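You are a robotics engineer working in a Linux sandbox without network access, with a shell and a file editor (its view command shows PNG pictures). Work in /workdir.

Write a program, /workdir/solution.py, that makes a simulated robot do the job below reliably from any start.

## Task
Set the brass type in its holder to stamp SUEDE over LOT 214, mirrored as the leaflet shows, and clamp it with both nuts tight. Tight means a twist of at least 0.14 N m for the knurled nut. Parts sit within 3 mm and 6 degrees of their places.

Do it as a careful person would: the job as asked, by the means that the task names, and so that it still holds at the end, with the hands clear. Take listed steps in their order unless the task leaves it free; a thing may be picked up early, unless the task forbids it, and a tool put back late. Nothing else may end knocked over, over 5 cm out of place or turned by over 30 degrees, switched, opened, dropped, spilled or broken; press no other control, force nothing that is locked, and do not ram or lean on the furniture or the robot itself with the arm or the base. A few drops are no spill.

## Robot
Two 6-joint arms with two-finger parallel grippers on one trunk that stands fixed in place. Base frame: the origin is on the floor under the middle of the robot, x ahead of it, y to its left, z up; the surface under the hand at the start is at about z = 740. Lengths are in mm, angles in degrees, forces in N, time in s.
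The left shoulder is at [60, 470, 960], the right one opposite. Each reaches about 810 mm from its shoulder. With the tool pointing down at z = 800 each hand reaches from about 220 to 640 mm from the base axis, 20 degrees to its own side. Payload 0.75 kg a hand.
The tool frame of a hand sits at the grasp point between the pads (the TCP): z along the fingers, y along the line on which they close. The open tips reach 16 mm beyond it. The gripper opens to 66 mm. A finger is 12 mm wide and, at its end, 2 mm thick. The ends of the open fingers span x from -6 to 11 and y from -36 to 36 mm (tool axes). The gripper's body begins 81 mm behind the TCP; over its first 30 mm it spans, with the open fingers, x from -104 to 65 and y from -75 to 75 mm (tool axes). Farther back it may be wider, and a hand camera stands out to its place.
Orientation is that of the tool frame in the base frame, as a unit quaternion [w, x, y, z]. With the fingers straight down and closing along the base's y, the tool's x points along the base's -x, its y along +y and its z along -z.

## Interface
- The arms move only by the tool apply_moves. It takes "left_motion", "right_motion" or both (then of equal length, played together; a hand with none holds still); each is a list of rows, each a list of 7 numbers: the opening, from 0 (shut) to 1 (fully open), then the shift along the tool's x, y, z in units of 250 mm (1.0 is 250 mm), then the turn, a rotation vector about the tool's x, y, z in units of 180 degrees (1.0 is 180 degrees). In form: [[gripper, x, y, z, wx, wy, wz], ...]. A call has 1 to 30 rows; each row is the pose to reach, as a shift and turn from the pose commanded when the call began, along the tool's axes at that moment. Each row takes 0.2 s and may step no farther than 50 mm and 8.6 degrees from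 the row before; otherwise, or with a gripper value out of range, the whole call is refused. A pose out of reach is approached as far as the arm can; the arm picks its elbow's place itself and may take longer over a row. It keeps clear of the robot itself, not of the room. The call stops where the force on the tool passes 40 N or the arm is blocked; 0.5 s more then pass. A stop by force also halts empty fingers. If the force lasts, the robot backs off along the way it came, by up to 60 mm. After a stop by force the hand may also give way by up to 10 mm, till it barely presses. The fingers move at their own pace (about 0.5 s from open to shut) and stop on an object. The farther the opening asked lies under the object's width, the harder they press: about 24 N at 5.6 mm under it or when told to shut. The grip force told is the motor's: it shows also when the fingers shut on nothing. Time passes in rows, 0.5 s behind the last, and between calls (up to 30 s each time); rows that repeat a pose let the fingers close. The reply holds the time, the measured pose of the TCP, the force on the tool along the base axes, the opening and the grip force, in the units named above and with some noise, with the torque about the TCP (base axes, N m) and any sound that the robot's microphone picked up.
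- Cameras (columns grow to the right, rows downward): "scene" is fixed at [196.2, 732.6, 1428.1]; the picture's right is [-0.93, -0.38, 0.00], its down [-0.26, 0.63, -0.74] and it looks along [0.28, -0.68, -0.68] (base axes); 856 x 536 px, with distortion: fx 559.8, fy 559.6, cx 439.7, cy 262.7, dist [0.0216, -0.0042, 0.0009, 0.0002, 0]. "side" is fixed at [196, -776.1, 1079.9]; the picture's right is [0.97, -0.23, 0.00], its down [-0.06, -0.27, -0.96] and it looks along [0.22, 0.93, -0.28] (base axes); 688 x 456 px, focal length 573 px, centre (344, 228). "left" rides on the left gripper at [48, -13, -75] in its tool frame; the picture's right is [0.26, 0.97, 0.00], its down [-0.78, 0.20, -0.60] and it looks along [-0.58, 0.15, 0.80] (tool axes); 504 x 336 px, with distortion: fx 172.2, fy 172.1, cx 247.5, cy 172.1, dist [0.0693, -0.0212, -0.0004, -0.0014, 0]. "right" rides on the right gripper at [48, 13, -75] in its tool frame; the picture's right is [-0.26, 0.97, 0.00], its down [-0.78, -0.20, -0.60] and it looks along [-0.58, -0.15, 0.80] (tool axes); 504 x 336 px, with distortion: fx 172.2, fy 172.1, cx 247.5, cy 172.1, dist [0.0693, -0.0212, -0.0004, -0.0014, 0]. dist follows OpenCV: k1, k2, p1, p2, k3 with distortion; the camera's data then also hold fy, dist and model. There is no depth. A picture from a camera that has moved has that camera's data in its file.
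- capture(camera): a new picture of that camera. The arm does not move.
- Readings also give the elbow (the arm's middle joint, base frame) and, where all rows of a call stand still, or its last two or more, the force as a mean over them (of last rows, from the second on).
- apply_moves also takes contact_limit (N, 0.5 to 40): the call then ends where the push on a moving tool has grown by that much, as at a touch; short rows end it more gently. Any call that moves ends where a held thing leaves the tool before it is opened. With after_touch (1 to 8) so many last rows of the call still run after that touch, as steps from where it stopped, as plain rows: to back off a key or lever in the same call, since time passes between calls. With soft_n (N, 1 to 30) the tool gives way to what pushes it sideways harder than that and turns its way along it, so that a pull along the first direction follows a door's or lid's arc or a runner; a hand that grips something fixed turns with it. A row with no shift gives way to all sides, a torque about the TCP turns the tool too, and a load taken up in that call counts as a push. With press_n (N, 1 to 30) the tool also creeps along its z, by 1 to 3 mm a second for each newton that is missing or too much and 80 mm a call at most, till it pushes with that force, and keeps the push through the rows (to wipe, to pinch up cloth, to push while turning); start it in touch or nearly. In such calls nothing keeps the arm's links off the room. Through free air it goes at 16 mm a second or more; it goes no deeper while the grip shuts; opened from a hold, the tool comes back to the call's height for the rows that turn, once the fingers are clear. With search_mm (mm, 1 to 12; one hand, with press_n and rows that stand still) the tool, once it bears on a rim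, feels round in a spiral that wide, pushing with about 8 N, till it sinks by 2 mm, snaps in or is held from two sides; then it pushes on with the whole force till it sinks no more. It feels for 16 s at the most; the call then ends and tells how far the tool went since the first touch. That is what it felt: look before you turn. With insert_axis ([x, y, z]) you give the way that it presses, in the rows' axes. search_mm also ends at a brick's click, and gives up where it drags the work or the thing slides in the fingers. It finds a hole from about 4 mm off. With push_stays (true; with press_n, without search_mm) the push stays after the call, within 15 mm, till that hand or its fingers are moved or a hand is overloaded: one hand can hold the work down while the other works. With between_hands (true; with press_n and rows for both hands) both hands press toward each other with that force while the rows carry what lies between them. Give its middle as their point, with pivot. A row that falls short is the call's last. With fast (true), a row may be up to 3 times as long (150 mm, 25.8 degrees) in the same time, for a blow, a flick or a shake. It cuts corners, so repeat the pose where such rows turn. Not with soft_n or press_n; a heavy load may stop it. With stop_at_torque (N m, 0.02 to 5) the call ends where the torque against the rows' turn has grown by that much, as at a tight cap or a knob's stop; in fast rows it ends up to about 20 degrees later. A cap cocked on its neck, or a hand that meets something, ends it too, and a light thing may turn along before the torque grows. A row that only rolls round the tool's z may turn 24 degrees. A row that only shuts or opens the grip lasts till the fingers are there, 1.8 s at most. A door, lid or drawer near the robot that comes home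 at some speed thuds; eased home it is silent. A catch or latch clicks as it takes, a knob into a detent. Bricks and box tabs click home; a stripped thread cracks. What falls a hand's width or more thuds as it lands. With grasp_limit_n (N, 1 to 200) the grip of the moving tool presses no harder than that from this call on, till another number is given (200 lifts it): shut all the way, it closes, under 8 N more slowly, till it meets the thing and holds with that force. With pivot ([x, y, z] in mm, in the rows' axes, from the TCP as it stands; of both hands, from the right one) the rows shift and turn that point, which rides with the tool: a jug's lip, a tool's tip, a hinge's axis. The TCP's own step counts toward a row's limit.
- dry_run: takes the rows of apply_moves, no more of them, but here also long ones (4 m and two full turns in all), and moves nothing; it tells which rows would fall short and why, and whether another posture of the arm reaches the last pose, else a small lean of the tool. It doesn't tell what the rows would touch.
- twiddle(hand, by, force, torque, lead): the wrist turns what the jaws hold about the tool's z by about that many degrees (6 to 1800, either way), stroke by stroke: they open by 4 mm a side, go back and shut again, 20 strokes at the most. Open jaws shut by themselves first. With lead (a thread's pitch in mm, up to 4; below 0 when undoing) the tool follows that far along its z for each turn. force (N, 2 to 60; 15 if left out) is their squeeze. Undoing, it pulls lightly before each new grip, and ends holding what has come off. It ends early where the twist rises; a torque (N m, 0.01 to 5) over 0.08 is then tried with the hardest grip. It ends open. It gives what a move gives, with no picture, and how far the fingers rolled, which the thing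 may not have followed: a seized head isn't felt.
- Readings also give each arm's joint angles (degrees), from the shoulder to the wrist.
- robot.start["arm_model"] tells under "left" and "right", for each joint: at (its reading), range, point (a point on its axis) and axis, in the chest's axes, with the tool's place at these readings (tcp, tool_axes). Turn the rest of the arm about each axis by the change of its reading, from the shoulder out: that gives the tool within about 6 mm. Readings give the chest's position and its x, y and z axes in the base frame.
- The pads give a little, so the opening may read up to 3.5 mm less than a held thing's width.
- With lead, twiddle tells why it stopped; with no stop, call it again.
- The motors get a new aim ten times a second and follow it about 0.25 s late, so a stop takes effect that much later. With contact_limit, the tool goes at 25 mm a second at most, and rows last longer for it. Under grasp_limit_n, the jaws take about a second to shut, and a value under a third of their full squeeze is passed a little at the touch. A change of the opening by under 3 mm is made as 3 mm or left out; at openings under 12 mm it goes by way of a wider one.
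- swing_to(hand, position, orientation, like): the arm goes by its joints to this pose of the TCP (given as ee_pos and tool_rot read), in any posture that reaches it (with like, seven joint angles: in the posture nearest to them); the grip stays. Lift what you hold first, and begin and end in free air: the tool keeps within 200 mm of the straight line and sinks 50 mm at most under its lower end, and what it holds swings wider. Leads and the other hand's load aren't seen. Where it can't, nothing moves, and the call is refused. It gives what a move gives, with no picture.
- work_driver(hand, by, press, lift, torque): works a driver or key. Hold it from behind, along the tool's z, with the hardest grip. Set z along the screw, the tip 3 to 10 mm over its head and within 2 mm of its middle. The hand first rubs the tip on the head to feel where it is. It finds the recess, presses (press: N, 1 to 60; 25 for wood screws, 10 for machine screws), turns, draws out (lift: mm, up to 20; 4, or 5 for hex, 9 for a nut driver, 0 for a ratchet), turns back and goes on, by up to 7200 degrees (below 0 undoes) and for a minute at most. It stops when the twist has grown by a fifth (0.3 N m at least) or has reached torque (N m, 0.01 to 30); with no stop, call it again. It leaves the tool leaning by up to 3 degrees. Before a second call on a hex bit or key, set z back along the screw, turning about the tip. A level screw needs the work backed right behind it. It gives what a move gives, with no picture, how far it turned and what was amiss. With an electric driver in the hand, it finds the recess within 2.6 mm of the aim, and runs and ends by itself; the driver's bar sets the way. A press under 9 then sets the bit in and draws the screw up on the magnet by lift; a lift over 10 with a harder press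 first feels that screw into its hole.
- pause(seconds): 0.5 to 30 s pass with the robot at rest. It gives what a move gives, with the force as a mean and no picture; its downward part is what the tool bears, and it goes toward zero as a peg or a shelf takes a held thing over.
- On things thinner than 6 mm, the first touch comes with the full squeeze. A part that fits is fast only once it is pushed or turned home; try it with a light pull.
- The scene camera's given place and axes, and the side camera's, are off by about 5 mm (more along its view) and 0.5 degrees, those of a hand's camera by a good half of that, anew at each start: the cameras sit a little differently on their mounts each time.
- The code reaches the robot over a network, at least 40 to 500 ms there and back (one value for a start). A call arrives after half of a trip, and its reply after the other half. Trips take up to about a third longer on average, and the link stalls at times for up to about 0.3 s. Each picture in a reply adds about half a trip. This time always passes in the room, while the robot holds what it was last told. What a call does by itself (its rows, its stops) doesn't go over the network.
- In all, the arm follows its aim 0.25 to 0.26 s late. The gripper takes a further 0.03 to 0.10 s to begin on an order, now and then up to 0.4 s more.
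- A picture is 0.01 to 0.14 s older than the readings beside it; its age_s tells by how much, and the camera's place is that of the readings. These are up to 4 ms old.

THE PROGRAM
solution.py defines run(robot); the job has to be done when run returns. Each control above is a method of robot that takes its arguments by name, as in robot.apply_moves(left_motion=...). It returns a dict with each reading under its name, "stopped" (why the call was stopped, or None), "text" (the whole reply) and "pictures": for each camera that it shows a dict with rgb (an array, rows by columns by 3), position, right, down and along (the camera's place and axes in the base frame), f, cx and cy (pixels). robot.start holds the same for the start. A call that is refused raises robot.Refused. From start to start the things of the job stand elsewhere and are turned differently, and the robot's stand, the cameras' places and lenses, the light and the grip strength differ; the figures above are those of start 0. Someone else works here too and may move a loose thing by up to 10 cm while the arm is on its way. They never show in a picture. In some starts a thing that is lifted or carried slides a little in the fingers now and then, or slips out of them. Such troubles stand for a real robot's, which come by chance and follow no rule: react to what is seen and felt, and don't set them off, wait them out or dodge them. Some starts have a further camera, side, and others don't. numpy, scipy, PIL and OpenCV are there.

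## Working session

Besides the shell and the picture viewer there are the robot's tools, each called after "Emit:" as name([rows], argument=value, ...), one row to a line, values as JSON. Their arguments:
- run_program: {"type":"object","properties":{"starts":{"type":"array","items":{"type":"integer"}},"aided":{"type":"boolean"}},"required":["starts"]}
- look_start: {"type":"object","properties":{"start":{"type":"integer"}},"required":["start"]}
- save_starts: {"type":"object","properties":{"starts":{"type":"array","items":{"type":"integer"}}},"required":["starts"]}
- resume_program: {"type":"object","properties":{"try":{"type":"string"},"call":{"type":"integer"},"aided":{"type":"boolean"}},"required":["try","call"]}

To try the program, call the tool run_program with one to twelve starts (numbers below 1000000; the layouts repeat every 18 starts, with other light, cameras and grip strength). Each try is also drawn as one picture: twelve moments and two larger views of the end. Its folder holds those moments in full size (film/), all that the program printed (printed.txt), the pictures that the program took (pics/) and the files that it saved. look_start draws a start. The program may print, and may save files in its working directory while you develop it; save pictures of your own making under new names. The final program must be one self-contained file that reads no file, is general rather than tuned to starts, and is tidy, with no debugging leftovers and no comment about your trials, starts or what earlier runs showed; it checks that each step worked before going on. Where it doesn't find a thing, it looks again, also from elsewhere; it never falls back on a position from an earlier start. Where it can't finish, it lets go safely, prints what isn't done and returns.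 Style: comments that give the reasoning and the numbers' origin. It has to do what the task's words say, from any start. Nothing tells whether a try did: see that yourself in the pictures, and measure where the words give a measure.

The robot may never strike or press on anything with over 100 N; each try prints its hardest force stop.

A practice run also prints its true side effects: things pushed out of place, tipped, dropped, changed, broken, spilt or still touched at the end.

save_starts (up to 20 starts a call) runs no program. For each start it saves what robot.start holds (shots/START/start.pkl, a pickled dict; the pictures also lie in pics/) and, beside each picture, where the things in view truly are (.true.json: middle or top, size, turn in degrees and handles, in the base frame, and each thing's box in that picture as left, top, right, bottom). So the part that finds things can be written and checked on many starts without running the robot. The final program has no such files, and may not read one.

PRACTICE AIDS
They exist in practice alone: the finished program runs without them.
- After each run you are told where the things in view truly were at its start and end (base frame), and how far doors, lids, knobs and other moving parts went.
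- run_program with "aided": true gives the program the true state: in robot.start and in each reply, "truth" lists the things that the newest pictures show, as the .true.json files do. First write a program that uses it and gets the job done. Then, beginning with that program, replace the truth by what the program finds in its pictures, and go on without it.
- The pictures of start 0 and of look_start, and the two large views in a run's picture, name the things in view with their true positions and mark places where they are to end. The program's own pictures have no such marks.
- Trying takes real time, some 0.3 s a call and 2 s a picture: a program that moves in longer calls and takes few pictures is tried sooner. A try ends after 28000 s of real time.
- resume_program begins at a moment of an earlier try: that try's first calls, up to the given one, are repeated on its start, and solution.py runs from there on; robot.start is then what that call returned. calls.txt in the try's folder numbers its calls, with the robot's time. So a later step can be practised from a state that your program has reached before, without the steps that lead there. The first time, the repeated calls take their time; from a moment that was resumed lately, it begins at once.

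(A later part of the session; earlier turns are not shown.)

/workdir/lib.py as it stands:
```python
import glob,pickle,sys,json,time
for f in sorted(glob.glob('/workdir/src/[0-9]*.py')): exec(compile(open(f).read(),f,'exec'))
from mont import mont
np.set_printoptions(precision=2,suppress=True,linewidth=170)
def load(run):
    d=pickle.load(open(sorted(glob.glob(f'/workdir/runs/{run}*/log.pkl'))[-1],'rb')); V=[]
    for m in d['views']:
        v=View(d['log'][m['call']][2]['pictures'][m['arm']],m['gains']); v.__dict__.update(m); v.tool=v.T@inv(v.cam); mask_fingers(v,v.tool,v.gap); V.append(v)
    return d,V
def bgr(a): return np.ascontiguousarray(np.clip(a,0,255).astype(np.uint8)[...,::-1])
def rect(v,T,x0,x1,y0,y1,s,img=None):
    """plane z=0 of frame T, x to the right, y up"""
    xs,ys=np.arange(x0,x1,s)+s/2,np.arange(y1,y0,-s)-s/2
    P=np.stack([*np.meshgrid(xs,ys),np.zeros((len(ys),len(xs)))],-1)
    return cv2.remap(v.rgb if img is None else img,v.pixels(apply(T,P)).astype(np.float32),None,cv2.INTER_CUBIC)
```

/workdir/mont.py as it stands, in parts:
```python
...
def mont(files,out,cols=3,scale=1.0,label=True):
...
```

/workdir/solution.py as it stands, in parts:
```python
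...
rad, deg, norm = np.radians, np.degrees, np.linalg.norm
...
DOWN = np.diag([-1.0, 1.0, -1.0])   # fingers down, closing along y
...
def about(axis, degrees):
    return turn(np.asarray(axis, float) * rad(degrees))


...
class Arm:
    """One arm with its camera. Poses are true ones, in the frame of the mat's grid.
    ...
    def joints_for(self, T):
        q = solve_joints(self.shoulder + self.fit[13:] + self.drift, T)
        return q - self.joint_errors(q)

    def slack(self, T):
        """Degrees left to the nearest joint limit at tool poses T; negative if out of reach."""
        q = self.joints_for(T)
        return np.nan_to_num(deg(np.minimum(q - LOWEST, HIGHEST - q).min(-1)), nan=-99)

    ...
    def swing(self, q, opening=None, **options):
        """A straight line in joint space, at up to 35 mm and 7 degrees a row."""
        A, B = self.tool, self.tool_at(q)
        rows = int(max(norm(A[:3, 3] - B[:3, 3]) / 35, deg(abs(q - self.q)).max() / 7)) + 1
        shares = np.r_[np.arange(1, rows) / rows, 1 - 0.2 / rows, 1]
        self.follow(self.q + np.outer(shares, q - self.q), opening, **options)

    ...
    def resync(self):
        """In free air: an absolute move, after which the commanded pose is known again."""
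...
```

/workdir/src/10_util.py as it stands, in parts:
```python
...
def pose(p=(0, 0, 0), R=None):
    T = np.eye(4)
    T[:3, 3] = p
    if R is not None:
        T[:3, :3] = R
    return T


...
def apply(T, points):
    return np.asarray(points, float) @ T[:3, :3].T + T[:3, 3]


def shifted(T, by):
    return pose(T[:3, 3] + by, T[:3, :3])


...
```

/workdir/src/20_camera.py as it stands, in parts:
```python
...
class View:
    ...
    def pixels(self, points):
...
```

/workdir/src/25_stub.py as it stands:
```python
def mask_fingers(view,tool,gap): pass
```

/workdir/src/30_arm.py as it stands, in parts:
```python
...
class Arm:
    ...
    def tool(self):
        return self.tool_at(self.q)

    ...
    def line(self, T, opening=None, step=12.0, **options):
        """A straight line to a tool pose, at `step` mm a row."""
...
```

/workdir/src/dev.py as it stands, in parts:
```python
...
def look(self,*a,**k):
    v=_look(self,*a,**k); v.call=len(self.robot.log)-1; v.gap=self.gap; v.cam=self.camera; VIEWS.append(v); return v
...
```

```bash
cd /workdir && cat src/30_arm.py src/dev.py; head -40 runs/009_start0/printed.txt
```

```text
# ---------------------------------------------------------------- the arm

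# From arm_model: upper arm (300 mm long, cranked by 59.55), forearm, wrist to TCP.
UPPER, CRANK, FOREARM, HAND = 305.85, np.arctan2(59.55, 300), 300.0, 199.8
# Joints: heading, shoulder, elbow, forearm roll, wrist pitch, wrist roll. These limits stay
# inside the real ones, and off the stretched elbow and the straight wrist.
LOWEST, HIGHEST = rad([-150, -40, 29, -100, 14, -168]), rad([150, 67.5, 165, 100, 120, 168])
OPEN = 66.0


def joint_frames(shoulder, q):
    """Tool pose, and each joint's axis and a point on it."""
    heading = turn(Z * q[0])
    elbow = shoulder + heading @ [np.sin(q[1] + CRANK), 0, np.cos(q[1] + CRANK)] * UPPER
    fore = heading @ turn(Y * (q[1] + q[2] - np.pi / 2))
    wrist = elbow + fore[:, 0] * FOREARM
    hand = fore @ turn(X * q[3]) @ turn(Y * q[4])
    R = (hand @ turn(X * q[5]))[:, ::-1] * [-1, 1, 1]
    axes = np.array([Z, heading[:, 1], heading[:, 1], fore[:, 0], hand[:, 1], hand[:, 0]])
    points = np.array([shoulder, shoulder, elbow, wrist, wrist, wrist])
    return pose(wrist + hand[:, 0] * HAND, R), axes, points


def solve_joints(shoulder, T):
    """Elbow-up joint angles for tool poses (..., 4, 4); NaN where out of reach."""
    R = T[..., :3, :3]
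    wrist = T[..., :3, 3] - R[..., 2] * HAND - shoulder
    out, span = norm(wrist[..., :2], axis=-1), norm(wrist, axis=-1)
    cosine = (UPPER ** 2 + span ** 2 - FOREARM ** 2) / (2 * UPPER * span)
    upper = np.arctan2(out, wrist[..., 2]) - np.arccos(np.where(cosine < 1, cosine, np.nan))
    fore = np.arctan2(out - UPPER * np.sin(upper), wrist[..., 2] - UPPER * np.cos(upper))
    heading = np.arctan2(wrist[..., 1], wrist[..., 0])
    c, s = np.cos(heading), np.sin(heading)
    ahead = np.stack([c * np.sin(fore), s * np.sin(fore), np.cos(fore)], -1)
    side = np.stack([-s, c, 0 * c], -1)
    M = np.stack([ahead, side, np.cross(ahead, side)], -2) @ R
    return np.stack([heading, upper - CRANK, fore - upper + CRANK,
                     np.arctan2(M[..., 1, 2], -M[..., 2, 2]), np.arccos(M[..., 0, 2].clip(-1, 1)),
                     np.arctan2(M[..., 0, 1], -M[..., 0, 0])], -1)


def weight_torques(q):
    """Rough gravity torque on each joint (N m), for links of 0.8, 0.7 and 0.9 kg."""
    q1, q2, q3, q4 = (q[..., j] for j in range(1, 5))
    level, steep = np.sin(q1 + q2), -np.cos(q1 + q2)
    hand = 0.79 * (level * np.cos(q4) - steep * np.cos(q3) * np.sin(q4))
    elbow = 3.68 * level + hand
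    return np.stack([0 * q1, 6.0 * np.sin(q1 + CRANK) + elbow, elbow,
                     -0.79 * level * np.sin(q3) * np.sin(q4),
                     0.79 * (level * np.cos(q3) * np.cos(q4) - steep * np.sin(q4)), 0 * q1], -1)


class Arm:
    """One arm with its camera. Poses are true ones, in the frame of the mat's grid.

    The readings differ from the truth by joint offsets, wrist sag, the camera's seat and the
    grid's phase; all are fitted to the camera poses that the grid gives.
    """

    # Unknowns and their expected sizes: 6 joint offsets, wrist sag (per N m), the camera's
    # turn and shift on its seat, the shoulder's shift against the grid.
    SPREAD = np.r_[rad([0.7, 0.5, 0.5, 3, 3, 3, 0.1, 0.3, 0.3, 0.3]), 3.5, 3.5, 3.5, 30, 30, 1.5]
    TYPICAL = np.r_[np.zeros(6), rad(-0.2), np.zeros(9)]

    def __init__(self, robot, name):
        self.robot, self.name = robot, name
        self.side = 1.0 if name == "left" else -1.0
        start = robot.start
        model, chest = start["arm_model"][name], np.array(start["chest position"], float)
        self.shoulder = np.round(chest) + model["point"][1]
        self.gains = white_balance(start["pictures"][name]["rgb"])
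        # The camera's nominal seat, as the robot's description gives it.
        right, along = [0.2561 * self.side, 0.9667, 0], [-0.5768, 0.153 * self.side, 0.8024]
        self.seat = pose([48.1, -12.8 * self.side, -74.2],
                         nearest_rotation(np.array([right, np.cross(along, right), along]).T))
        self.fit, self.sightings = self.TYPICAL.copy(), []
        self.drift = np.zeros(3)        # what the last close picture left unexplained
        self.bias = np.zeros((2, 6))    # learnt corrections of the friction band's two edges
        self.opening = OPEN
        self.take(start)
        self.command = self.nominal(self.q - self.band(self.q).mean(0))

    # ---- kinematics and calibration

    def nominal(self, q):
        return joint_frames(self.shoulder, q)[0]

    def joint_errors(self, q):
        return self.fit[:6] + self.fit[6] * weight_torques(q) * [0, 0, 0, 1, 1, 0]

    def tool_at(self, q):
        return shifted(self.nominal(q + self.joint_errors(q)), self.fit[13:] + self.drift)

    @property
    def tool(self):
        return self.tool_at(self.q)

    @property
    def camera(self):
        """The camera's true pose in the tool frame."""
        return pose(self.seat[:3, 3] + self.fit[10:13], turn(self.fit[7:10]) @ self.seat[:3, :3])

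    def joints_for(self, T):
        q = solve_joints(self.shoulder + self.fit[13:] + self.drift, T)
        return q - self.joint_errors(q)

    def slack(self, T):
        """Degrees left to the nearest joint limit at tool poses T; negative if out of reach."""
        q = self.joints_for(T)
        return np.nan_to_num(deg(np.minimum(q - LOWEST, HIGHEST - q).min(-1)), nan=-99)

    def calibrate(self):
        """Robust least squares over the sightings, to about 0.3 mm and 0.1 degrees each."""
        self.drift = np.zeros(3)
        precision = np.r_[np.full(3, 1 / 0.3), np.full(3, 1 / rad(0.1))]
        for scale in (1e3, 10, 4, 3) if len(self.sightings) < 12 else (3,):
            H, g = np.diag(self.SPREAD ** -2), (self.TYPICAL - self.fit) / self.SPREAD ** 2
            for q, seen in self.sightings[-40:]:
                T, axes, points = joint_frames(self.shoulder + self.fit[13:], q + self.joint_errors(q))
                C, J = T @ self.camera, np.zeros((6, 16))
                J[:, :6] = np.c_[np.cross(axes, C[:3, 3] - points), axes].T
                J[:, 6] = J[:, 3:5] @ weight_torques(q)[3:5]
                J[3:, 7:10] = J[:3, 10:13] = T[:3, :3]
                J[:3, 13:] = np.eye(3)
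                miss = np.r_[wrap(seen[:3, 3] - C[:3, 3], 50), turn_of(seen[:3, :3] @ C[:3, :3].T)]
                J, miss = J * precision[:, None], miss * precision
                w = 1 / (1 + miss @ miss / 6 / scale ** 2)
                H, g = H + w * J.T @ J, g + w * J.T @ miss
            self.fit = self.fit + np.linalg.solve(H, g)

    def look(self):
        """Takes a picture, locates it on the grid if it can, and learns from that."""
        view = View(self.robot.capture(camera=self.name)["pictures"][self.name], self.gains)
        self.q = solve_joints(self.shoulder, view.T @ inv(self.seat))
        view.q, view.arm = self.q, self
        view.T = self.tool @ self.camera
        mask_fingers(view, self.tool, self.gap)
        rough = len(self.sightings) < 6
        view.located = locate_on_grid(view, rough)
        if view.located is not None:
            self.sightings.append((self.q, view.located))
            self.calibrate()
        self.place(view)
        self.drift = self.drift + (view.T @ inv(self.camera) - self.tool)[:3, 3]
        return view

    def place(self, view):
        """Gives the view its best known pose."""
        view.T = self.tool_at(view.q) @ self.camera
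        if view.located is not None:
            view.T = pose(view.eye + wrap(view.located[:3, 3] - view.eye, 50), view.located[:3, :3])

    # ---- readings

    def take(self, reply):
        """Joint angles come in steps of 0.1 degrees; the finer TCP reading sharpens them."""
        self.reply = reply
        self.gap = reply[self.name + "_finger_gap"]
        q = rad(np.delete(reply[self.name + "_joint angles"], 2)) * np.where(
            [1, 0, 0, 1, 0, 1], -self.side, 1)
        T, axes, points = joint_frames(self.shoulder, q)
        w, x, y, z = reply[self.name + "_tool_rot"]
        miss = np.r_[reply[self.name + "_ee_pos"] - T[:3, 3],
                     turn_of(Rotation.from_quat([x, y, z, w]).as_matrix() @ T[:3, :3].T)]
        precision = np.r_[np.full(3, rad(0.04) / 0.05), np.ones(3)]
        J = np.c_[np.cross(axes, T[:3, 3] - points), axes].T * precision[:, None]
        self.q = q + np.linalg.solve(J.T @ J + np.eye(6), J.T @ (miss * precision))

    # ---- motion

    def band(self, q):
        """Where each joint rests against its aim after rising and after falling.

        Friction and sag both grow with the load; the figures (degrees, and degrees per N m)
        are a line fit to the readings after free moves.
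        """
        load = weight_torques(q)
        return self.bias + rad([[-0.17, -0.51, -0.57, -0.11, -0.17, -0.2]
                                + load * [0, 0.11, 0.18, 0.65, 0.4, 0],
                                [0.15, 0.51, 0.36, 0.14, 0.2, 0.14]
                                + load * [0, 0.28, 0.11, 0.65, 0.4, 0]])

    def aim_for(self, q, way):
        """The command that brings the joints to q, `way` being +1, -1 or 0 (at ease) for each."""
        low, high = self.band(q)
        return self.nominal(q - (low + high) / 2 + way * (high - low) / 2)

    def send(self, commands, opening=None, hold=0, **options):
        """Plays commanded poses as rows, splitting those that step too far."""
        if opening is not None:
            self.opening = float(np.clip(opening, 0, OPEN))
        rows, last = [], self.command
        for T in commands:
            parts = int(max(norm(T[:3, 3] - last[:3, 3]) / 48, angle(T, last) / 8.2)) + 1
            rows += [between(last, T, (k + 1) / parts) for k in range(parts)]
            last = T
        rows += [last] * hold
        for first in range(0, len(rows), 30):
            steps = [inv(self.command) @ T for T in rows[first:first + 30]]
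            motion = np.round([[self.opening / OPEN, *T[:3, 3] / 250, *turn_of(T[:3, :3]) / np.pi]
                               for T in steps], 4)
            self.take(self.robot.apply_moves(**{self.name + "_motion": motion.tolist()}, **options))
            self.command = self.command @ pose(motion[-1, 1:4] * 250, turn(motion[-1, 4:] * np.pi))
            if self.reply["stopped"]:
                self.forget_command()
                raise Trouble(f"the {self.name} arm was stopped: {self.reply['stopped']}")

    def forget_command(self):
        """The command is not told after a stop, so take it to be where the arm is at ease."""
        self.command = self.aim_for(self.q, 0)

    def follow(self, path, opening=None, ease=True, free=True, **options):
        """Goes through joint positions, one a row, leading each joint by its friction.

        With `ease` the aim ends in the middle of the friction band, where nothing creeps.
        """
        path = np.vstack([self.q, path])
        ways = np.clip(np.diff(path, axis=0) / rad(0.04), -1, 1)
        commands = [self.aim_for(q, way) for q, way in zip(path, [ways[0], *ways])]
        if ease:
            commands += [commands[-1], commands[-1], self.aim_for(path[-1], 0)]
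        self.send(commands, opening, **options)
        if free:
            self.learn(self.q - path[-1], ways[-1] * (abs(path[-1] - path[0]) > rad(0.3)))

    def learn(self, miss, way):
        """Shifts the band toward what was seen: mostly the edge in use, the other one less."""
        miss = np.clip(miss, -rad(1), rad(1)) * abs(way)
        self.bias += miss * np.where([way > 0, way < 0], 0.35, 0.2)

    def swing(self, q, opening=None, **options):
        """A straight line in joint space, at up to 35 mm and 7 degrees a row."""
        A, B = self.tool, self.tool_at(q)
        rows = int(max(norm(A[:3, 3] - B[:3, 3]) / 35, deg(abs(q - self.q)).max() / 7)) + 1
        shares = np.r_[np.arange(1, rows) / rows, 1 - 0.2 / rows, 1]
        self.follow(self.q + np.outer(shares, q - self.q), opening, **options)

    def line(self, T, opening=None, step=12.0, **options):
        """A straight line to a tool pose, at `step` mm a row."""
        start = self.tool
        rows = int(max(norm(T[:3, 3] - start[:3, 3]) / step, angle(T, start) / 5)) + 1
        path = self.joints_for(np.array([between(start, T, (k + 1) / rows) for k in range(rows)]))
        if np.isnan(path).any():
            raise Trouble("a straight move leaves the arm's reach")
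        self.follow(path, opening, **options)

    def glide(self, goals, point=(0, 0, 0), opening=None, free=True, **options):
        """Brings a point of the tool through nearby goals by shifting the command only.

        Turning the command makes the wrist jump by half a degree; plain shifts do not, so they
        are the finer means. Each shift is solved for on a model of the joints' friction.
        """
        q, command, commands = self.q, self.command, []
        low, high = self.band(q)
        for goal in goals:
            for _ in range(60):
                aim = solve_joints(self.shoulder, command)
                if np.isnan(aim).any():
                    raise Trouble("a fine move leaves the arm's reach")
                moved = np.clip(q, aim + low, aim + high)
                miss = goal - apply(self.tool_at(moved), point)
                if norm(miss) < 0.05:
                    break
                command = shifted(command, 0.8 * miss)
            q = moved
            commands.append(command)
        before = self.q
        self.send(commands, opening, **options)
        if free:
            self.learn(self.q - q, np.sign(q - before) * (abs(q - before) > rad(0.02)))

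    def resync(self):
        """In free air: an absolute move, after which the commanded pose is known again."""
        self.bias[:] = 0
        T = self.aim_for(self.q, 0)
        x, y, z, w = Rotation.from_matrix(T[:3, :3]).as_quat().tolist()
        self.take(self.robot.swing_to(hand=self.name, position=T[:3, 3].tolist(),
                                      orientation=[w, x, y, z],
                                      like=self.reply[self.name + "_joint angles"]))
        self.command = T


# ---- development only
import pickle, time, traceback
np.set_printoptions(precision=2,suppress=True,linewidth=170)
class Spy:
    def __init__(s,r): s.r=r; s.start=r.start; s.Refused=r.Refused; s.log=[('start',{},r.start)]; s.truth=r.start.get('truth')
    def __getattr__(s,name):
        def call(**kw):
            rep=getattr(s.r,name)(**kw); s.log.append((name,kw,rep)); return rep
        return call
VIEWS=[]; DUMP={}
_look=Arm.look
def look(self,*a,**k):
    v=_look(self,*a,**k); v.call=len(self.robot.log)-1; v.gap=self.gap; v.cam=self.camera; VIEWS.append(v); return v
Arm.look=look
def dump(spy):
    vs=[dict(call=v.call,T=v.T,arm=v.arm.name,gains=v.arm.gains,gap=v.gap,cam=v.arm.camera,q=v.q,located=v.located,tag=getattr(v,'tag',None)) for v in VIEWS]
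    fits={v.arm.name:v.arm.fit for v in VIEWS}
    pickle.dump(dict(log=spy.log,views=vs,fits=fits,dump=DUMP),open('log.pkl','wb'))
def run(robot):
    spy=Spy(robot)
    try: main(spy)
    finally: dump(spy)
left True err [ 0.51 -0.19 -0.6 ] drift [0.   0.01 0.01]
left True err [-0.86  0.34 -0.1 ] drift [ 0.03 -0.03 -0.26]
left True err [ 1.28 -2.06 -1.04] drift [-0.01  0.    0.2 ]
left True err [0.88 0.51 0.9 ] drift [ 0.01 -0.09  0.09]
left True err [-2.45 -0.69 -0.01] drift [-0.3   0.24 -0.06]
left True err [0.95 0.81 0.44] drift [ 0.01 -0.15 -0.14]
left True err [-0.54 -0.3   0.66] drift [ 0.03 -0.09  0.04]
left True err [-1.1  -0.06  0.53] drift [-0.06  0.16 -0.22]
[-0.05  0.09 -0.27  0.05  0.37 -3.81 -0.14  0.13 -0.17 -0.03] [  2.01  -1.36  -3.88 -17.95  29.64  -0.63]
right True err [-1.27  0.13 -0.7 ] drift [-0.    0.   -0.01]
right True err [ 0.81  0.35 -0.55] drift [ 0.01  0.06 -0.19]
right True err [0.52 0.05 0.27] drift [ 0.03 -0.18  0.25]
skip
skip
right True err [-0.05 -0.98 -0.18] drift [ 0.16 -0.05 -0.01]
right True err [0.12 0.74 0.02] drift [-0.06  0.13  0.14]
right True err [0.87 1.15 4.16] drift [-0.08 -0.15 -0.12]
[-0.3   0.05 -0.29  1.06  0.46 -1.08 -0.16  0.01 -0.19  0.  ] [  0.67  -2.23   4.71 -18.49 -21.33   0.27]
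line  [-0.41  0.82  0.71] [ 0.69 -0.01  1.08] [ 0.7  -0.22  1.08] [ 0.47 -0.1   0.99] [ 0.41 -0.25  1.38] [ 0.1  -0.04 -0.02] 0.14
      up [ 0.61 -0.89 -0.81] [-0.01 -0.01 -0.19 -0.04 -0.05 -0.07]
glide [ 0.11 -0.14  0.4 ] [-1.21  1.31 -0.23] [-1.83  0.93 -1.14] [-0.42  0.4  -0.45] [ 0.96 -0.48 -0.04] [ 0.96 -0.57  1.15] 0.59
      up [ 0.34 -0.16 -0.99] [ 0.   -0.08  0.03 -0.04 -0.04  0.1 ]
line  [ 0.55 -0.36  0.42] [0.3  0.11 0.58] [ 0.3  -0.38 -0.42] [ 0.21 -0.37 -0.03] [ 0.22  0.22 -0.43] [-0.58  0.81 -1.14] 0.23
      up [-0.21  0.52 -0.39] [ 0.01 -0.07 -0.01 -0.02 -0.02  0.07]
glide [ 0.55 -0.29  0.08] [ 0.19 -1.23  1.06] [ 0.68 -0.61  0.44] [0.59 0.18 0.33] [ 0.39  0.38 -0.78] [ 0.48 -0.21  0.14] 0.25
      up [-0.42  1.19 -0.44] [ 0.02  0.18 -0.53  0.    0.12 -0.32]
line  [-0.37 -0.03  0.38] [-0.64 -0.09  0.69] [-0.15  0.14  0.48] [-0.03  0.01 -0.54] [ 0.67 -0.6  -0.05] [-0.34  0.5  -1.45] 0.23
      up [-0.74  1.33  0.29] [ 0.03 -0.08 -0.22  0.02 -0.1  -0.04]
glide [ 0.88 -0.18  0.3 ] [-0.71  0.43 -1.64] [-1.74  1.06 -2.14] [-0.33  0.46 -0.44] [-0.33  0.74 -0.34] [-0.12 -0.14  0.35] 0.59
      up [ 1.48 -0.89 -0.11] [ 0.05 -0.07 -0.    0.04 -0.02  0.18]
line  [ 0.56  1.11 -0.26] [0.8  0.17 0.3 ] [0.59 0.28 1.69] [-0.09 -0.22  0.69] [ 0.2   0.18 -0.52] [-0.51  0.46 -0.02] 0.13
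      up [ 1.06 -1.01 -0.26] [ 0.06  0.11 -0.43  0.05  0.13 -0.18]
glide [-1.1   1.33 -1.49] [-1.09  1.14 -0.64] [-0.09  0.13 -0.54] [-0.18  0.05 -0.15] [ 0.72 -0.95  0.76] [-1.07  0.74  0.04] 0.62
      up [ 0.07 -1.46 -0.69] [ 0.03  0.15 -0.3   0.04  0.19 -0.13]
line  [-0.8   0.63  0.7 ] [-0.67  0.22 -0.35] [-0.36  0.    0.14] [-0.48  0.32  0.66] [-0.18  0.22  0.15] [-0.17  0.31 -1.17] 0.12
      up [-1.    0.83  1.4 ] [ 0.02 -0.17 -0.14  0.03 -0.06  0.1 ]
glide [-0.73  0.24  0.43] [0.59 1.01 0.01] [-0.19  1.7  -0.8 ] [-0.59  0.19 -0.  ] [-0.01  0.82 -1.11] [0.49 0.32 0.08] 0.76
      up [ 2.48 -2.78  2.82] [ 0.07 -0.23 -0.1   0.08 -0.03  0.04]
line  [ 0.85  0.12 -0.5 ] [-0.73 -0.   -1.25] [-0.52 -0.32 -1.16] [-0.53 -0.13 -0.35] [-0.92 -0.03 -1.36] [ 0.16 -0.02  0.24] 0.50
      up [ 1.43 -0.79 -0.11] [ 0.07 -0.03 -0.2   0.08  0.16 -0.09]
```

```bash
cd /workdir && cat mont.py plot.py survey.py && python3 -c "
from lib import *
d,V=load('009_start0')
vs=[v for v in V if v.tag]
mont([bgr(v.rgb) for v in vs]+[bgr(V[0].rgb)],'v/a.png',2,1.5)
for v in vs: print(v.tag, v.located is not None)
"
```

```text
import cv2,numpy as np,sys
def mont(files,out,cols=3,scale=1.0,label=True):
    ims=[]
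    for f in files:
        im=cv2.imread(f) if isinstance(f,str) else f.copy()
        if scale!=1: im=cv2.resize(im,None,fx=scale,fy=scale,interpolation=cv2.INTER_CUBIC if scale>1 else cv2.INTER_AREA)
        if label and isinstance(f,str): cv2.putText(im,f.split('/')[-1][:-4],(3,14),0,0.5,(0,255,255),1)
        ims.append(im)
    H=max(i.shape[0] for i in ims); W=max(i.shape[1] for i in ims)
    ims=[np.pad(i,((0,H-i.shape[0]),(0,W-i.shape[1]),(0,0))) for i in ims]
    while len(ims)%cols: ims.append(np.zeros_like(ims[0]))
    cv2.imwrite(out,np.vstack([np.hstack(ims[i:i+cols]) for i in range(0,len(ims),cols)]))
if __name__=='__main__':
    mont(sys.argv[4:],sys.argv[1],int(sys.argv[2]),float(sys.argv[3]))
import cv2,numpy as np
COL=[(200,0,0),(0,0,220),(0,150,0),(0,150,220),(180,0,180),(100,100,100),(180,160,0)]
def panel(series,w=400,h=280,xl=None,yl=None,title='',line=False):
    im=np.full((h,w,3),255,np.uint8)
    X=np.concatenate([s[0] for s in series]);Y=np.concatenate([s[1] for s in series])
    xl=xl or (X.min(),X.max()); yl=yl or (Y.min(),Y.max())
    f=lambda x,y:(int(30+(x-xl[0])/(xl[1]-xl[0])*(w-35)),int(h-15-(y-yl[0])/(yl[1]-yl[0])*(h-30)))
    for ax,l in ((0,xl),(1,yl)):
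        r=(l[1]-l[0])/5; e=10**np.floor(np.log10(r)); st=e*min([1,2,5,10],key=lambda a:abs(a*e-r))
        for t in np.arange(np.ceil(l[0]/st),l[1]/st)*st:
            a,b=(f(t,yl[0]),f(t,yl[1])) if ax==0 else (f(xl[0],t),f(xl[1],t))
            cv2.line(im,a,b,(150,)*3 if abs(t)<1e-9 else (225,)*3); cv2.putText(im,'%g'%round(t,6),(a[0]-8,h-3) if ax==0 else (0,a[1]+4),0,.35,(0,0,0))
    for i,(x,y) in enumerate(series):
        for j,(a,b) in enumerate(zip(x,y)):
            cv2.circle(im,f(a,b),2,COL[i%7],-1)
            if line and j: cv2.line(im,f(x[j-1],y[j-1]),f(a,b),COL[i%7])
    cv2.putText(im,title,(35,11),0,.4,(0,0,0)); return im
import json,pickle,glob
import sys
for s in map(int,sys.argv[1:]):
    th={}
    for c in ['scene','side','left','right']:
        try: d=json.load(open(f'shots/{s}/pics/000_{c}.true.json'))
        except Exception as e: continue
        for t in d['things']:
            th[(t['name'],tuple(t['centre']))]=t
    st=pickle.load(open(f'shots/{s}/start.pkl','rb'))
    print('== start',s,list(st['pictures']),{c:(p['rgb'].shape[:2],p['f']) for c,p in st['pictures'].items()}, st['pictures']['scene']['position'], st['left_ee_pos'],st['right_ee_pos'],st['chest position'])
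    print('  '+'; '.join(f"{t['name'].split()[-1]}{t['size'][0]:.0f} {t['centre'][0]:.0f},{t['centre'][1]:.0f},{t['centre'][2]:.0f} y{t['yaw']:.0f}"+(f" T{t['tilt']}" if t['tilt'] else '') for t in sorted(th.values(),key=lambda t:(t['name'],t['size'][0]))))
('hand', array([[ -1.  ,  -0.  ,  -0.  , 379.26],
       [ -0.  ,   1.  ,  -0.  , -59.03],
       [  0.  ,  -0.  ,  -1.  , 901.03],
       [  0.  ,   0.  ,   0.  ,   1.  ]]), 30.0) False
('hand', array([[ -0.  ,  -1.  ,  -0.  , 378.36],
       [ -1.  ,   0.  ,  -0.  , -60.02],
       [  0.  ,   0.  ,  -1.  , 899.34],
       [  0.  ,   0.  ,   0.  ,   1.  ]]), 30.0) True
('hand', array([[ -0.  ,   1.  ,  -0.  , 378.98],
       [  1.  ,   0.  ,  -0.  , -60.61],
       [ -0.  ,  -0.  ,  -1.  , 896.12],
       [  0.  ,   0.  ,   0.  ,   1.  ]]), 30.0) False
```

View /workdir/start0/pics/000_scene.png

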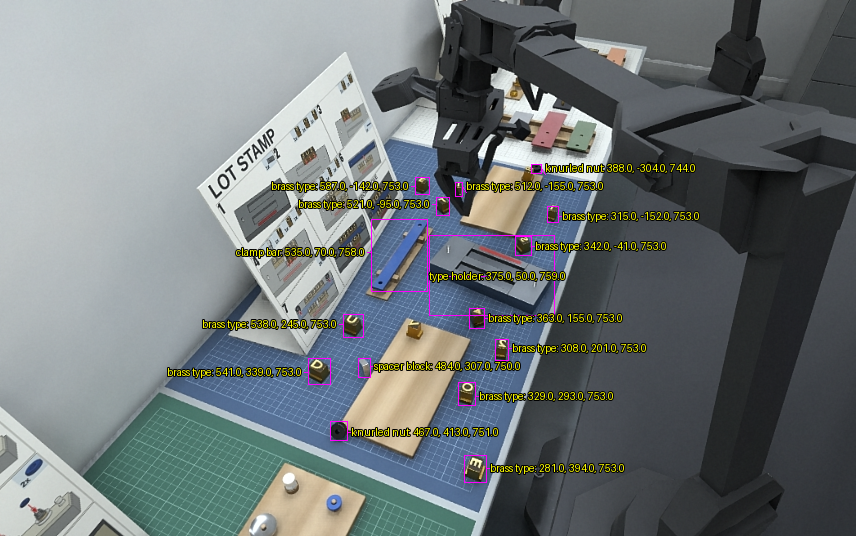

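View /workdir/v/a.png

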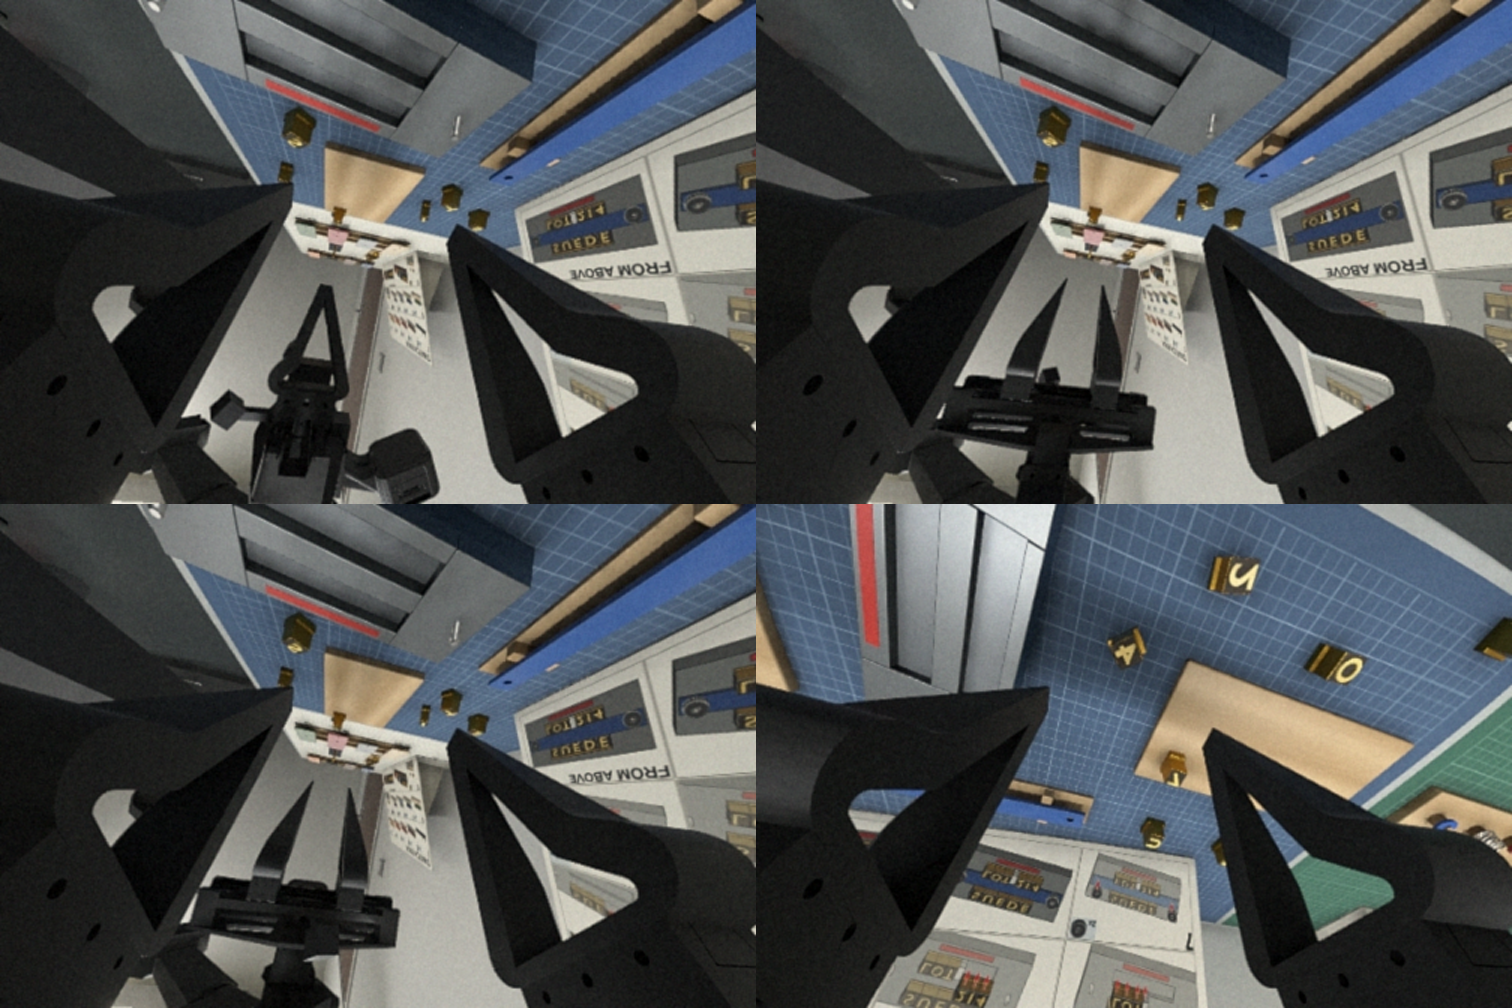

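```bash
cd /workdir && cat > m1.py <<'E'
from lib import *
d,V=load('009_start0')
def gridded(im,x0,x1,y0,y1,s,step=10):
    im=bgr(255*(np.clip(im,0,255)/255)**0.55)
    for x in range(int(np.ceil(x0/step))*step,x1,step):
        u=int((x-x0)/s); cv2.line(im,(u,0),(u,im.shape[0]),(0,200,255) if x==0 else (0,140,0),1); cv2.putText(im,str(x),(u+1,10),0,.33,(0,0,255))
    for y in range(int(np.ceil(y0/step))*step,y1,step):
        u=int((y1-y)/s); cv2.line(im,(0,u),(im.shape[1],u),(0,200,255) if y==0 else (0,140,0),1); cv2.putText(im,str(y),(0,u-1),0,.33,(0,0,255))
    return im
out=[]
for arm in ('left','right'):
    vs=[v for v in V if v.arm==arm and v.gap>60]
    v=vs[0]; img=np.median([w.rgb for w in vs],axis=0).astype(np.float32)
    for s in (1,-1):
        T=v.tool@pose([0,s*33,0],np.array([X,Z,-Y]).T)
        out.append(gridded(rect(v,T,-35,35,-60,25,.2,img),-35,35,-60,25,.2))
vs=[v for v in V if v.tag]
o2=[]
for i,v in enumerate(vs):
    TR=shifted(v.tag[1],[0,50,0])
    if i==0: T=TR@pose([0,15,0],np.array([X,Z,-Y]).T)
    else: T=TR@pose([0,0,0],np.array([Y,Z,X]).T)
    o2.append(gridded(rect(v,T,-110,110,-130,30,.47),-110,110,-130,30,.47,20))
mont(out,'v/a.png',4,1); mont(o2,'v/b.png',3,1)
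E
python3 m1.py
```

```text
(no output)
```

View /workdir/v/a.png

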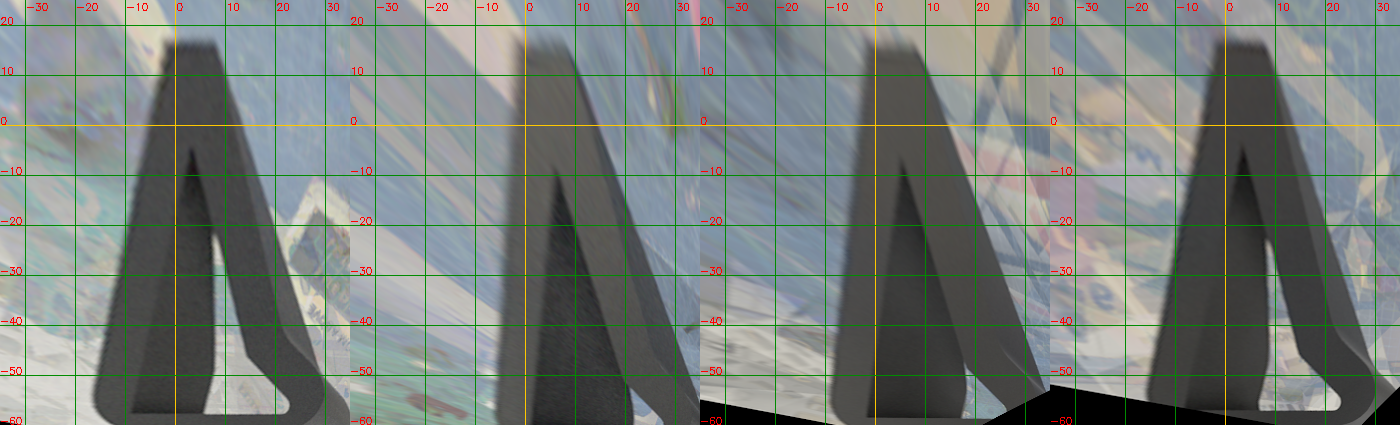

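View /workdir/v/b.png

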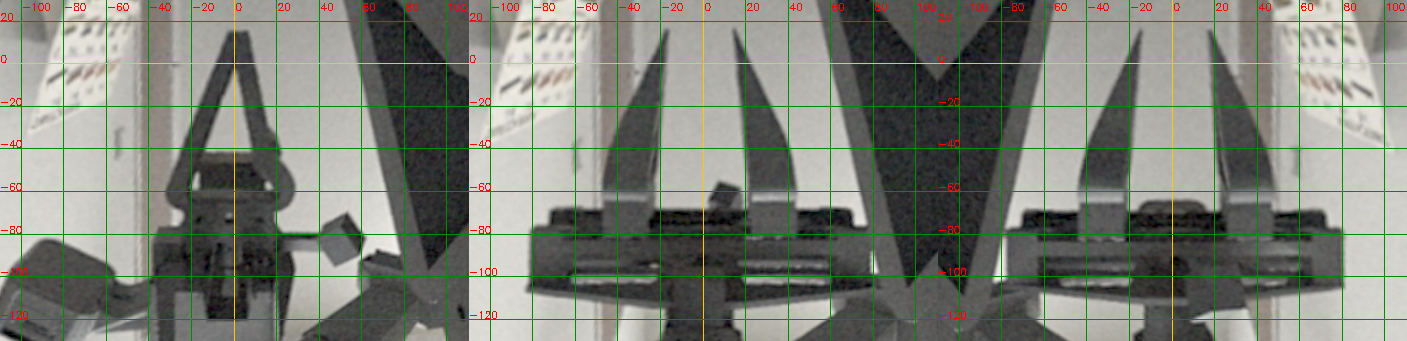

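```bash
cd /workdir
cat > m2.py <<'E'
from lib import *
d,V=load('009_start0')
def finger_outline(gap,side):
    out=[]
    for dd in np.r_[np.arange(0,62,4),66,72,80]:
        for x in np.linspace(-3.2-.27*dd,7.6+.31*dd,4):
            for y in (gap/2+.075*dd, gap/2+min(1.5+.44*dd,31)):
                out.append([x,side*y,16.5-dd])
    return np.array(out)
out=[]
vs=[[v for v in V if v.arm==a][1] for a in ('left','right')]
for v in vs:
    im=bgr(255*(np.clip(v.rgb,0,255)/255)**0.6); im=cv2.resize(im,None,fx=1.5,fy=1.5)
    for s in (1,-1):
        uv=v.pixels(apply(v.tool,finger_outline(v.gap,s)))
        for p in uv: cv2.circle(im,tuple(((p+.5)*1.5).astype(int)),1,(0,255,0),-1)
    out.append(im)
mont(out,'v/a.png',2,1)
E
python3 m2.py
```

```text
(no output)
```

View /workdir/v/a.png

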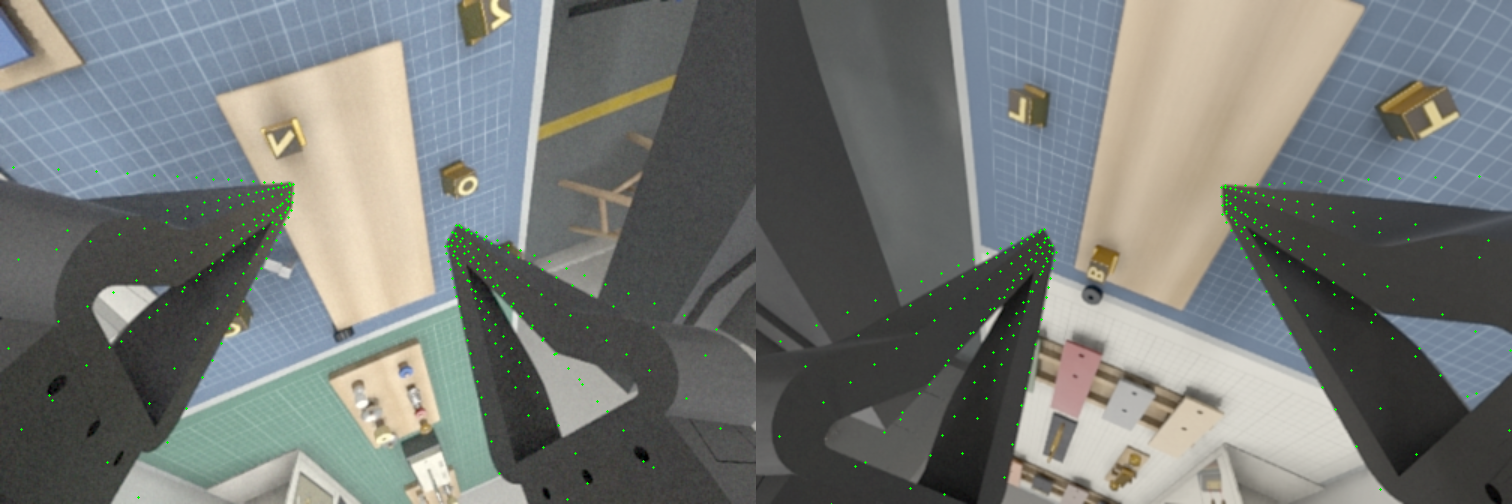

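```bash
cd /workdir && rm src/25_stub.py && cat > src/25_hand.py <<'E'


# ---------------------------------------------------------------- the hand's shape

TIP = 16.0          # the fingertips lie this far beyond the TCP
PAD_X = 2.0         # and the middle of their 10 mm width this far along the tool's x


def finger_points(gap, heights, across=4):
    """Points on both fingers (side, height over the tip, ...), as the hand cameras show them.

    A finger is a wedge that grows wider and thicker from its tip; its inner face leans outward.
    """
    d = np.asarray(heights, float)[:, None, None]
    x = PAD_X + np.linspace(-1, 1, across)[:, None] * (5.3 + 0.29 * d)
    y = gap / 2 + np.concatenate([0.075 * d, np.minimum(2 + 0.42 * d, 31)], -1)
    points = np.stack(np.broadcast_arrays(x, y, TIP - d), -1).reshape(len(d), -1, 3)
    return np.array([points, points * [1, -1, 1]])


def mask_fingers(view, tool, gap):
    hidden = np.zeros(view.clear.shape, np.uint8)
    for finger in apply(tool, finger_points(gap, np.r_[-0.7, 4:82:4], 6)):
        for pair in zip(finger, finger[1:]):
            points = np.vstack(pair)
            points = points[(points - view.eye) @ view.T[:3, 2] > 4]
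            if len(points) > 2:
                cv2.fillConvexPoly(hidden, cv2.convexHull(view.pixels(points).astype(np.int32)), 1)
    view.clear = 1 - cv2.dilate(hidden, np.ones((3, 3))).astype(np.float32)
E
cat > explib.py <<'E'
def truth_of(rep):
    th=rep['truth']; return th['things'] if isinstance(th,dict) else th
def park(a): a.swing(a.joints_for(pose([260,a.side*400,930],DOWN)))
def quickcal(arms,ymid):
    for a in arms: a.resync()
    park(arms[1])
    for a in arms:
        s=a.side
        if s<0: a.fit[13:15]=arms[0].fit[13:15]
        for x,dy,yw,lx,ly in [(370,110,0,0,0),(400,230,60,0,15),(420,120,-60,10,-20),(380,200,120,-15,0),(440,130,0,-20,0),(380,260,-100,0,-15),(360,120,30,20,10),(420,200,-30,0,20)]:
            T=pose([x,ymid+s*dy,860],about(X,lx)@about(Y,ly)@about(Z,yw*s)@DOWN)
            if a.slack(T)<0: continue
            a.swing(a.joints_for(T)); v=a.look()
        print(a.name,len(a.sightings),deg(a.fit[:10]),a.fit[10:])
        park(a)
def box_points(lo,hi): return np.array([[x,y,z] for x in (lo[0],hi[0]) for y in (lo[1],hi[1]) for z in (lo[2],hi[2])],float)
BODY=np.vstack([box_points((-40,-80,-112),(28,80,-67)),box_points((-106,-25,-135),(-38,25,-81)),box_points((26,-28,-95),(65,28,-60)),box_points((-4,-36,14),(8,36,16))])
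def hop(a,T,z=840):
    t=a.tool
    if t[2,3]<z-5: 
        U=pose([*t[:2,3],z],t[:3,:3])
        if a.slack(U)>-3: a.line(U,step=25,ease=False)
        else: a.line(shifted(t,30*Z),step=25,ease=False)
    if T[2,3]<z-5:
        a.swing(a.joints_for(pose([*T[:2,3],z],T[:3,:3])),ease=False); a.line(T,step=20)
    else: a.swing(a.joints_for(T))
E
cat > exp2.py <<'E'
def main(robot):
    arms=[Arm(robot,'left'),Arm(robot,'right')]; L,R=arms
    th=truth_of(robot.start); DUMP['truth']=th
    hold=[t for t in th if t['name']=='type holder'][0]; bar=[t for t in th if t['name']=='clamp bar'][0]
    quickcal(arms,hold['centre'][1])
    off=np.r_[L.fit[13:15],0]; DUMP['off']=off
    jobs=[]
    for t in th:
        c=np.array(t['centre'],float)+off
        if t['name']=='type holder':
            for x in (-80,-40,0,40,80): jobs.append((t['name'],c+about(Z,t['yaw'])@[x,0,0],765,797))
        elif t['name']=='clamp bar':
            for x in (-80,0,80): jobs.append((t['name'],c+about(Z,t['yaw'])@[x,0,0],761,790))
        else: jobs.append((t['name'],c,c[2]+t['size'][2]/2-3,797 if abs(c[:2]-np.array(hold['centre'][:2])-off[:2]).max()<140 else 787))
    for a in arms:
        for name,c,zt,zlow in sorted(jobs,key=lambda j:j[1][1]):
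            if (c[1]-off[1]>-20)!=(a is L): continue
            n=0
            for yw in range(-160,180,80):
                Rm=about(Z,yw)@DOWN@about(Y,-15)
                if (Rm@X)[2]>0: Rm=about(Z,yw)@DOWN@about(Y,15)
                C=pose([0,0,zlow],Rm)@a.camera
                d=C[:3,:3]@[0,-.45,1]; hit=C[:3,3]+d*(zt-C[2,3])/d[2]
                T=pose(np.r_[c[:2]-hit[:2],zlow],Rm); P=apply(T,BODY)
                if a.slack(T)<1 or a.slack(pose([*T[:2,3],820],Rm))<0: continue
                if ((P[:,0]>bar['centre'][0]+off[0]+30+(P[:,2]-760)*.15)&(abs(P[:,1]-bar['centre'][1]-off[1])<260)).any(): continue
                hop(a,T,820); v=a.look(); v.tag=(name,c); n+=1
            print(name,c,n)
        hop(a,pose([260,a.side*400,930],DOWN))
E
cat > build.sh <<'E'
#!/bin/bash
# build.sh [exp.py ...]: development build; build.sh final: the plain program
cd /workdir
if [ "$1" = final ]; then cat src/[0-9]*.py > solution.py; else cat src/[0-9]*.py src/dev.py "$@" > solution.py; fi
python3 -m py_compile solution.py
E
./build.sh explib.py exp2.py; python3 survey.py 0 3 | cut -c1-900
```

```text
== start 0 ['scene', 'right', 'left', 'side'] {'scene': ((536, 856), 559.8), 'right': ((336, 504), 172.2), 'left': ((336, 504), 172.2), 'side': ((456, 688), 573.1)} [ 196.2  732.6 1428.1] [372.9, 189.2, 1019.9] [378.8, -176.9, 977.7] [0.1, -0.0, 960.0]
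  type12 512,-155,753 y16; type15 315,-152,753 y-3; type15 308,201,753 y-166; type16 521,-95,753 y-120; type17 363,155,753 y41; type18 329,293,753 y4; type19 587,-142,753 y-11; type19 281,394,753 y-89; type20 342,-41,753 y138; type22 538,245,753 y177; type22 541,339,753 y-7; bar190 535,70,758 y-90; nut22 467,413,751 y-118 T50; nut22 388,-304,744 y95; block9 484,307,750 y-131 T104; holder196 375,50,759 y-8
== start 3 ['scene', 'right', 'left', 'side'] {'scene': ((536, 856), 545.5), 'right': ((336, 504), 172.2), 'left': ((336, 504), 172.2), 'side': ((456, 688), 626.4)} [ 665.2  489.4 1588.7] [338.9, 103.3, 997.4] [360.5, -211.5, 1042.9] [-0.1, -0.0, 959.9]
  type12 373,-136,753 y-99; type15 346,-218,753 y-136; type15 365,-52,753 y-79; type16 391,51,753 y-100; type17 404,123,753 y-90; type18 362,210,753 y-173; type19 335,-152,753 y3; type19 673,280,753 y-70; type20 538,-233,763 y113; type22 349,345,753 y-76; type22 695,227,753 y-82; bar190 599,59,758 y-98; nut22 455,320,754 y-2; nut22 362,-269,744 y53; block9 581,303,750 y161; holder196 487,6,759 y-83
```

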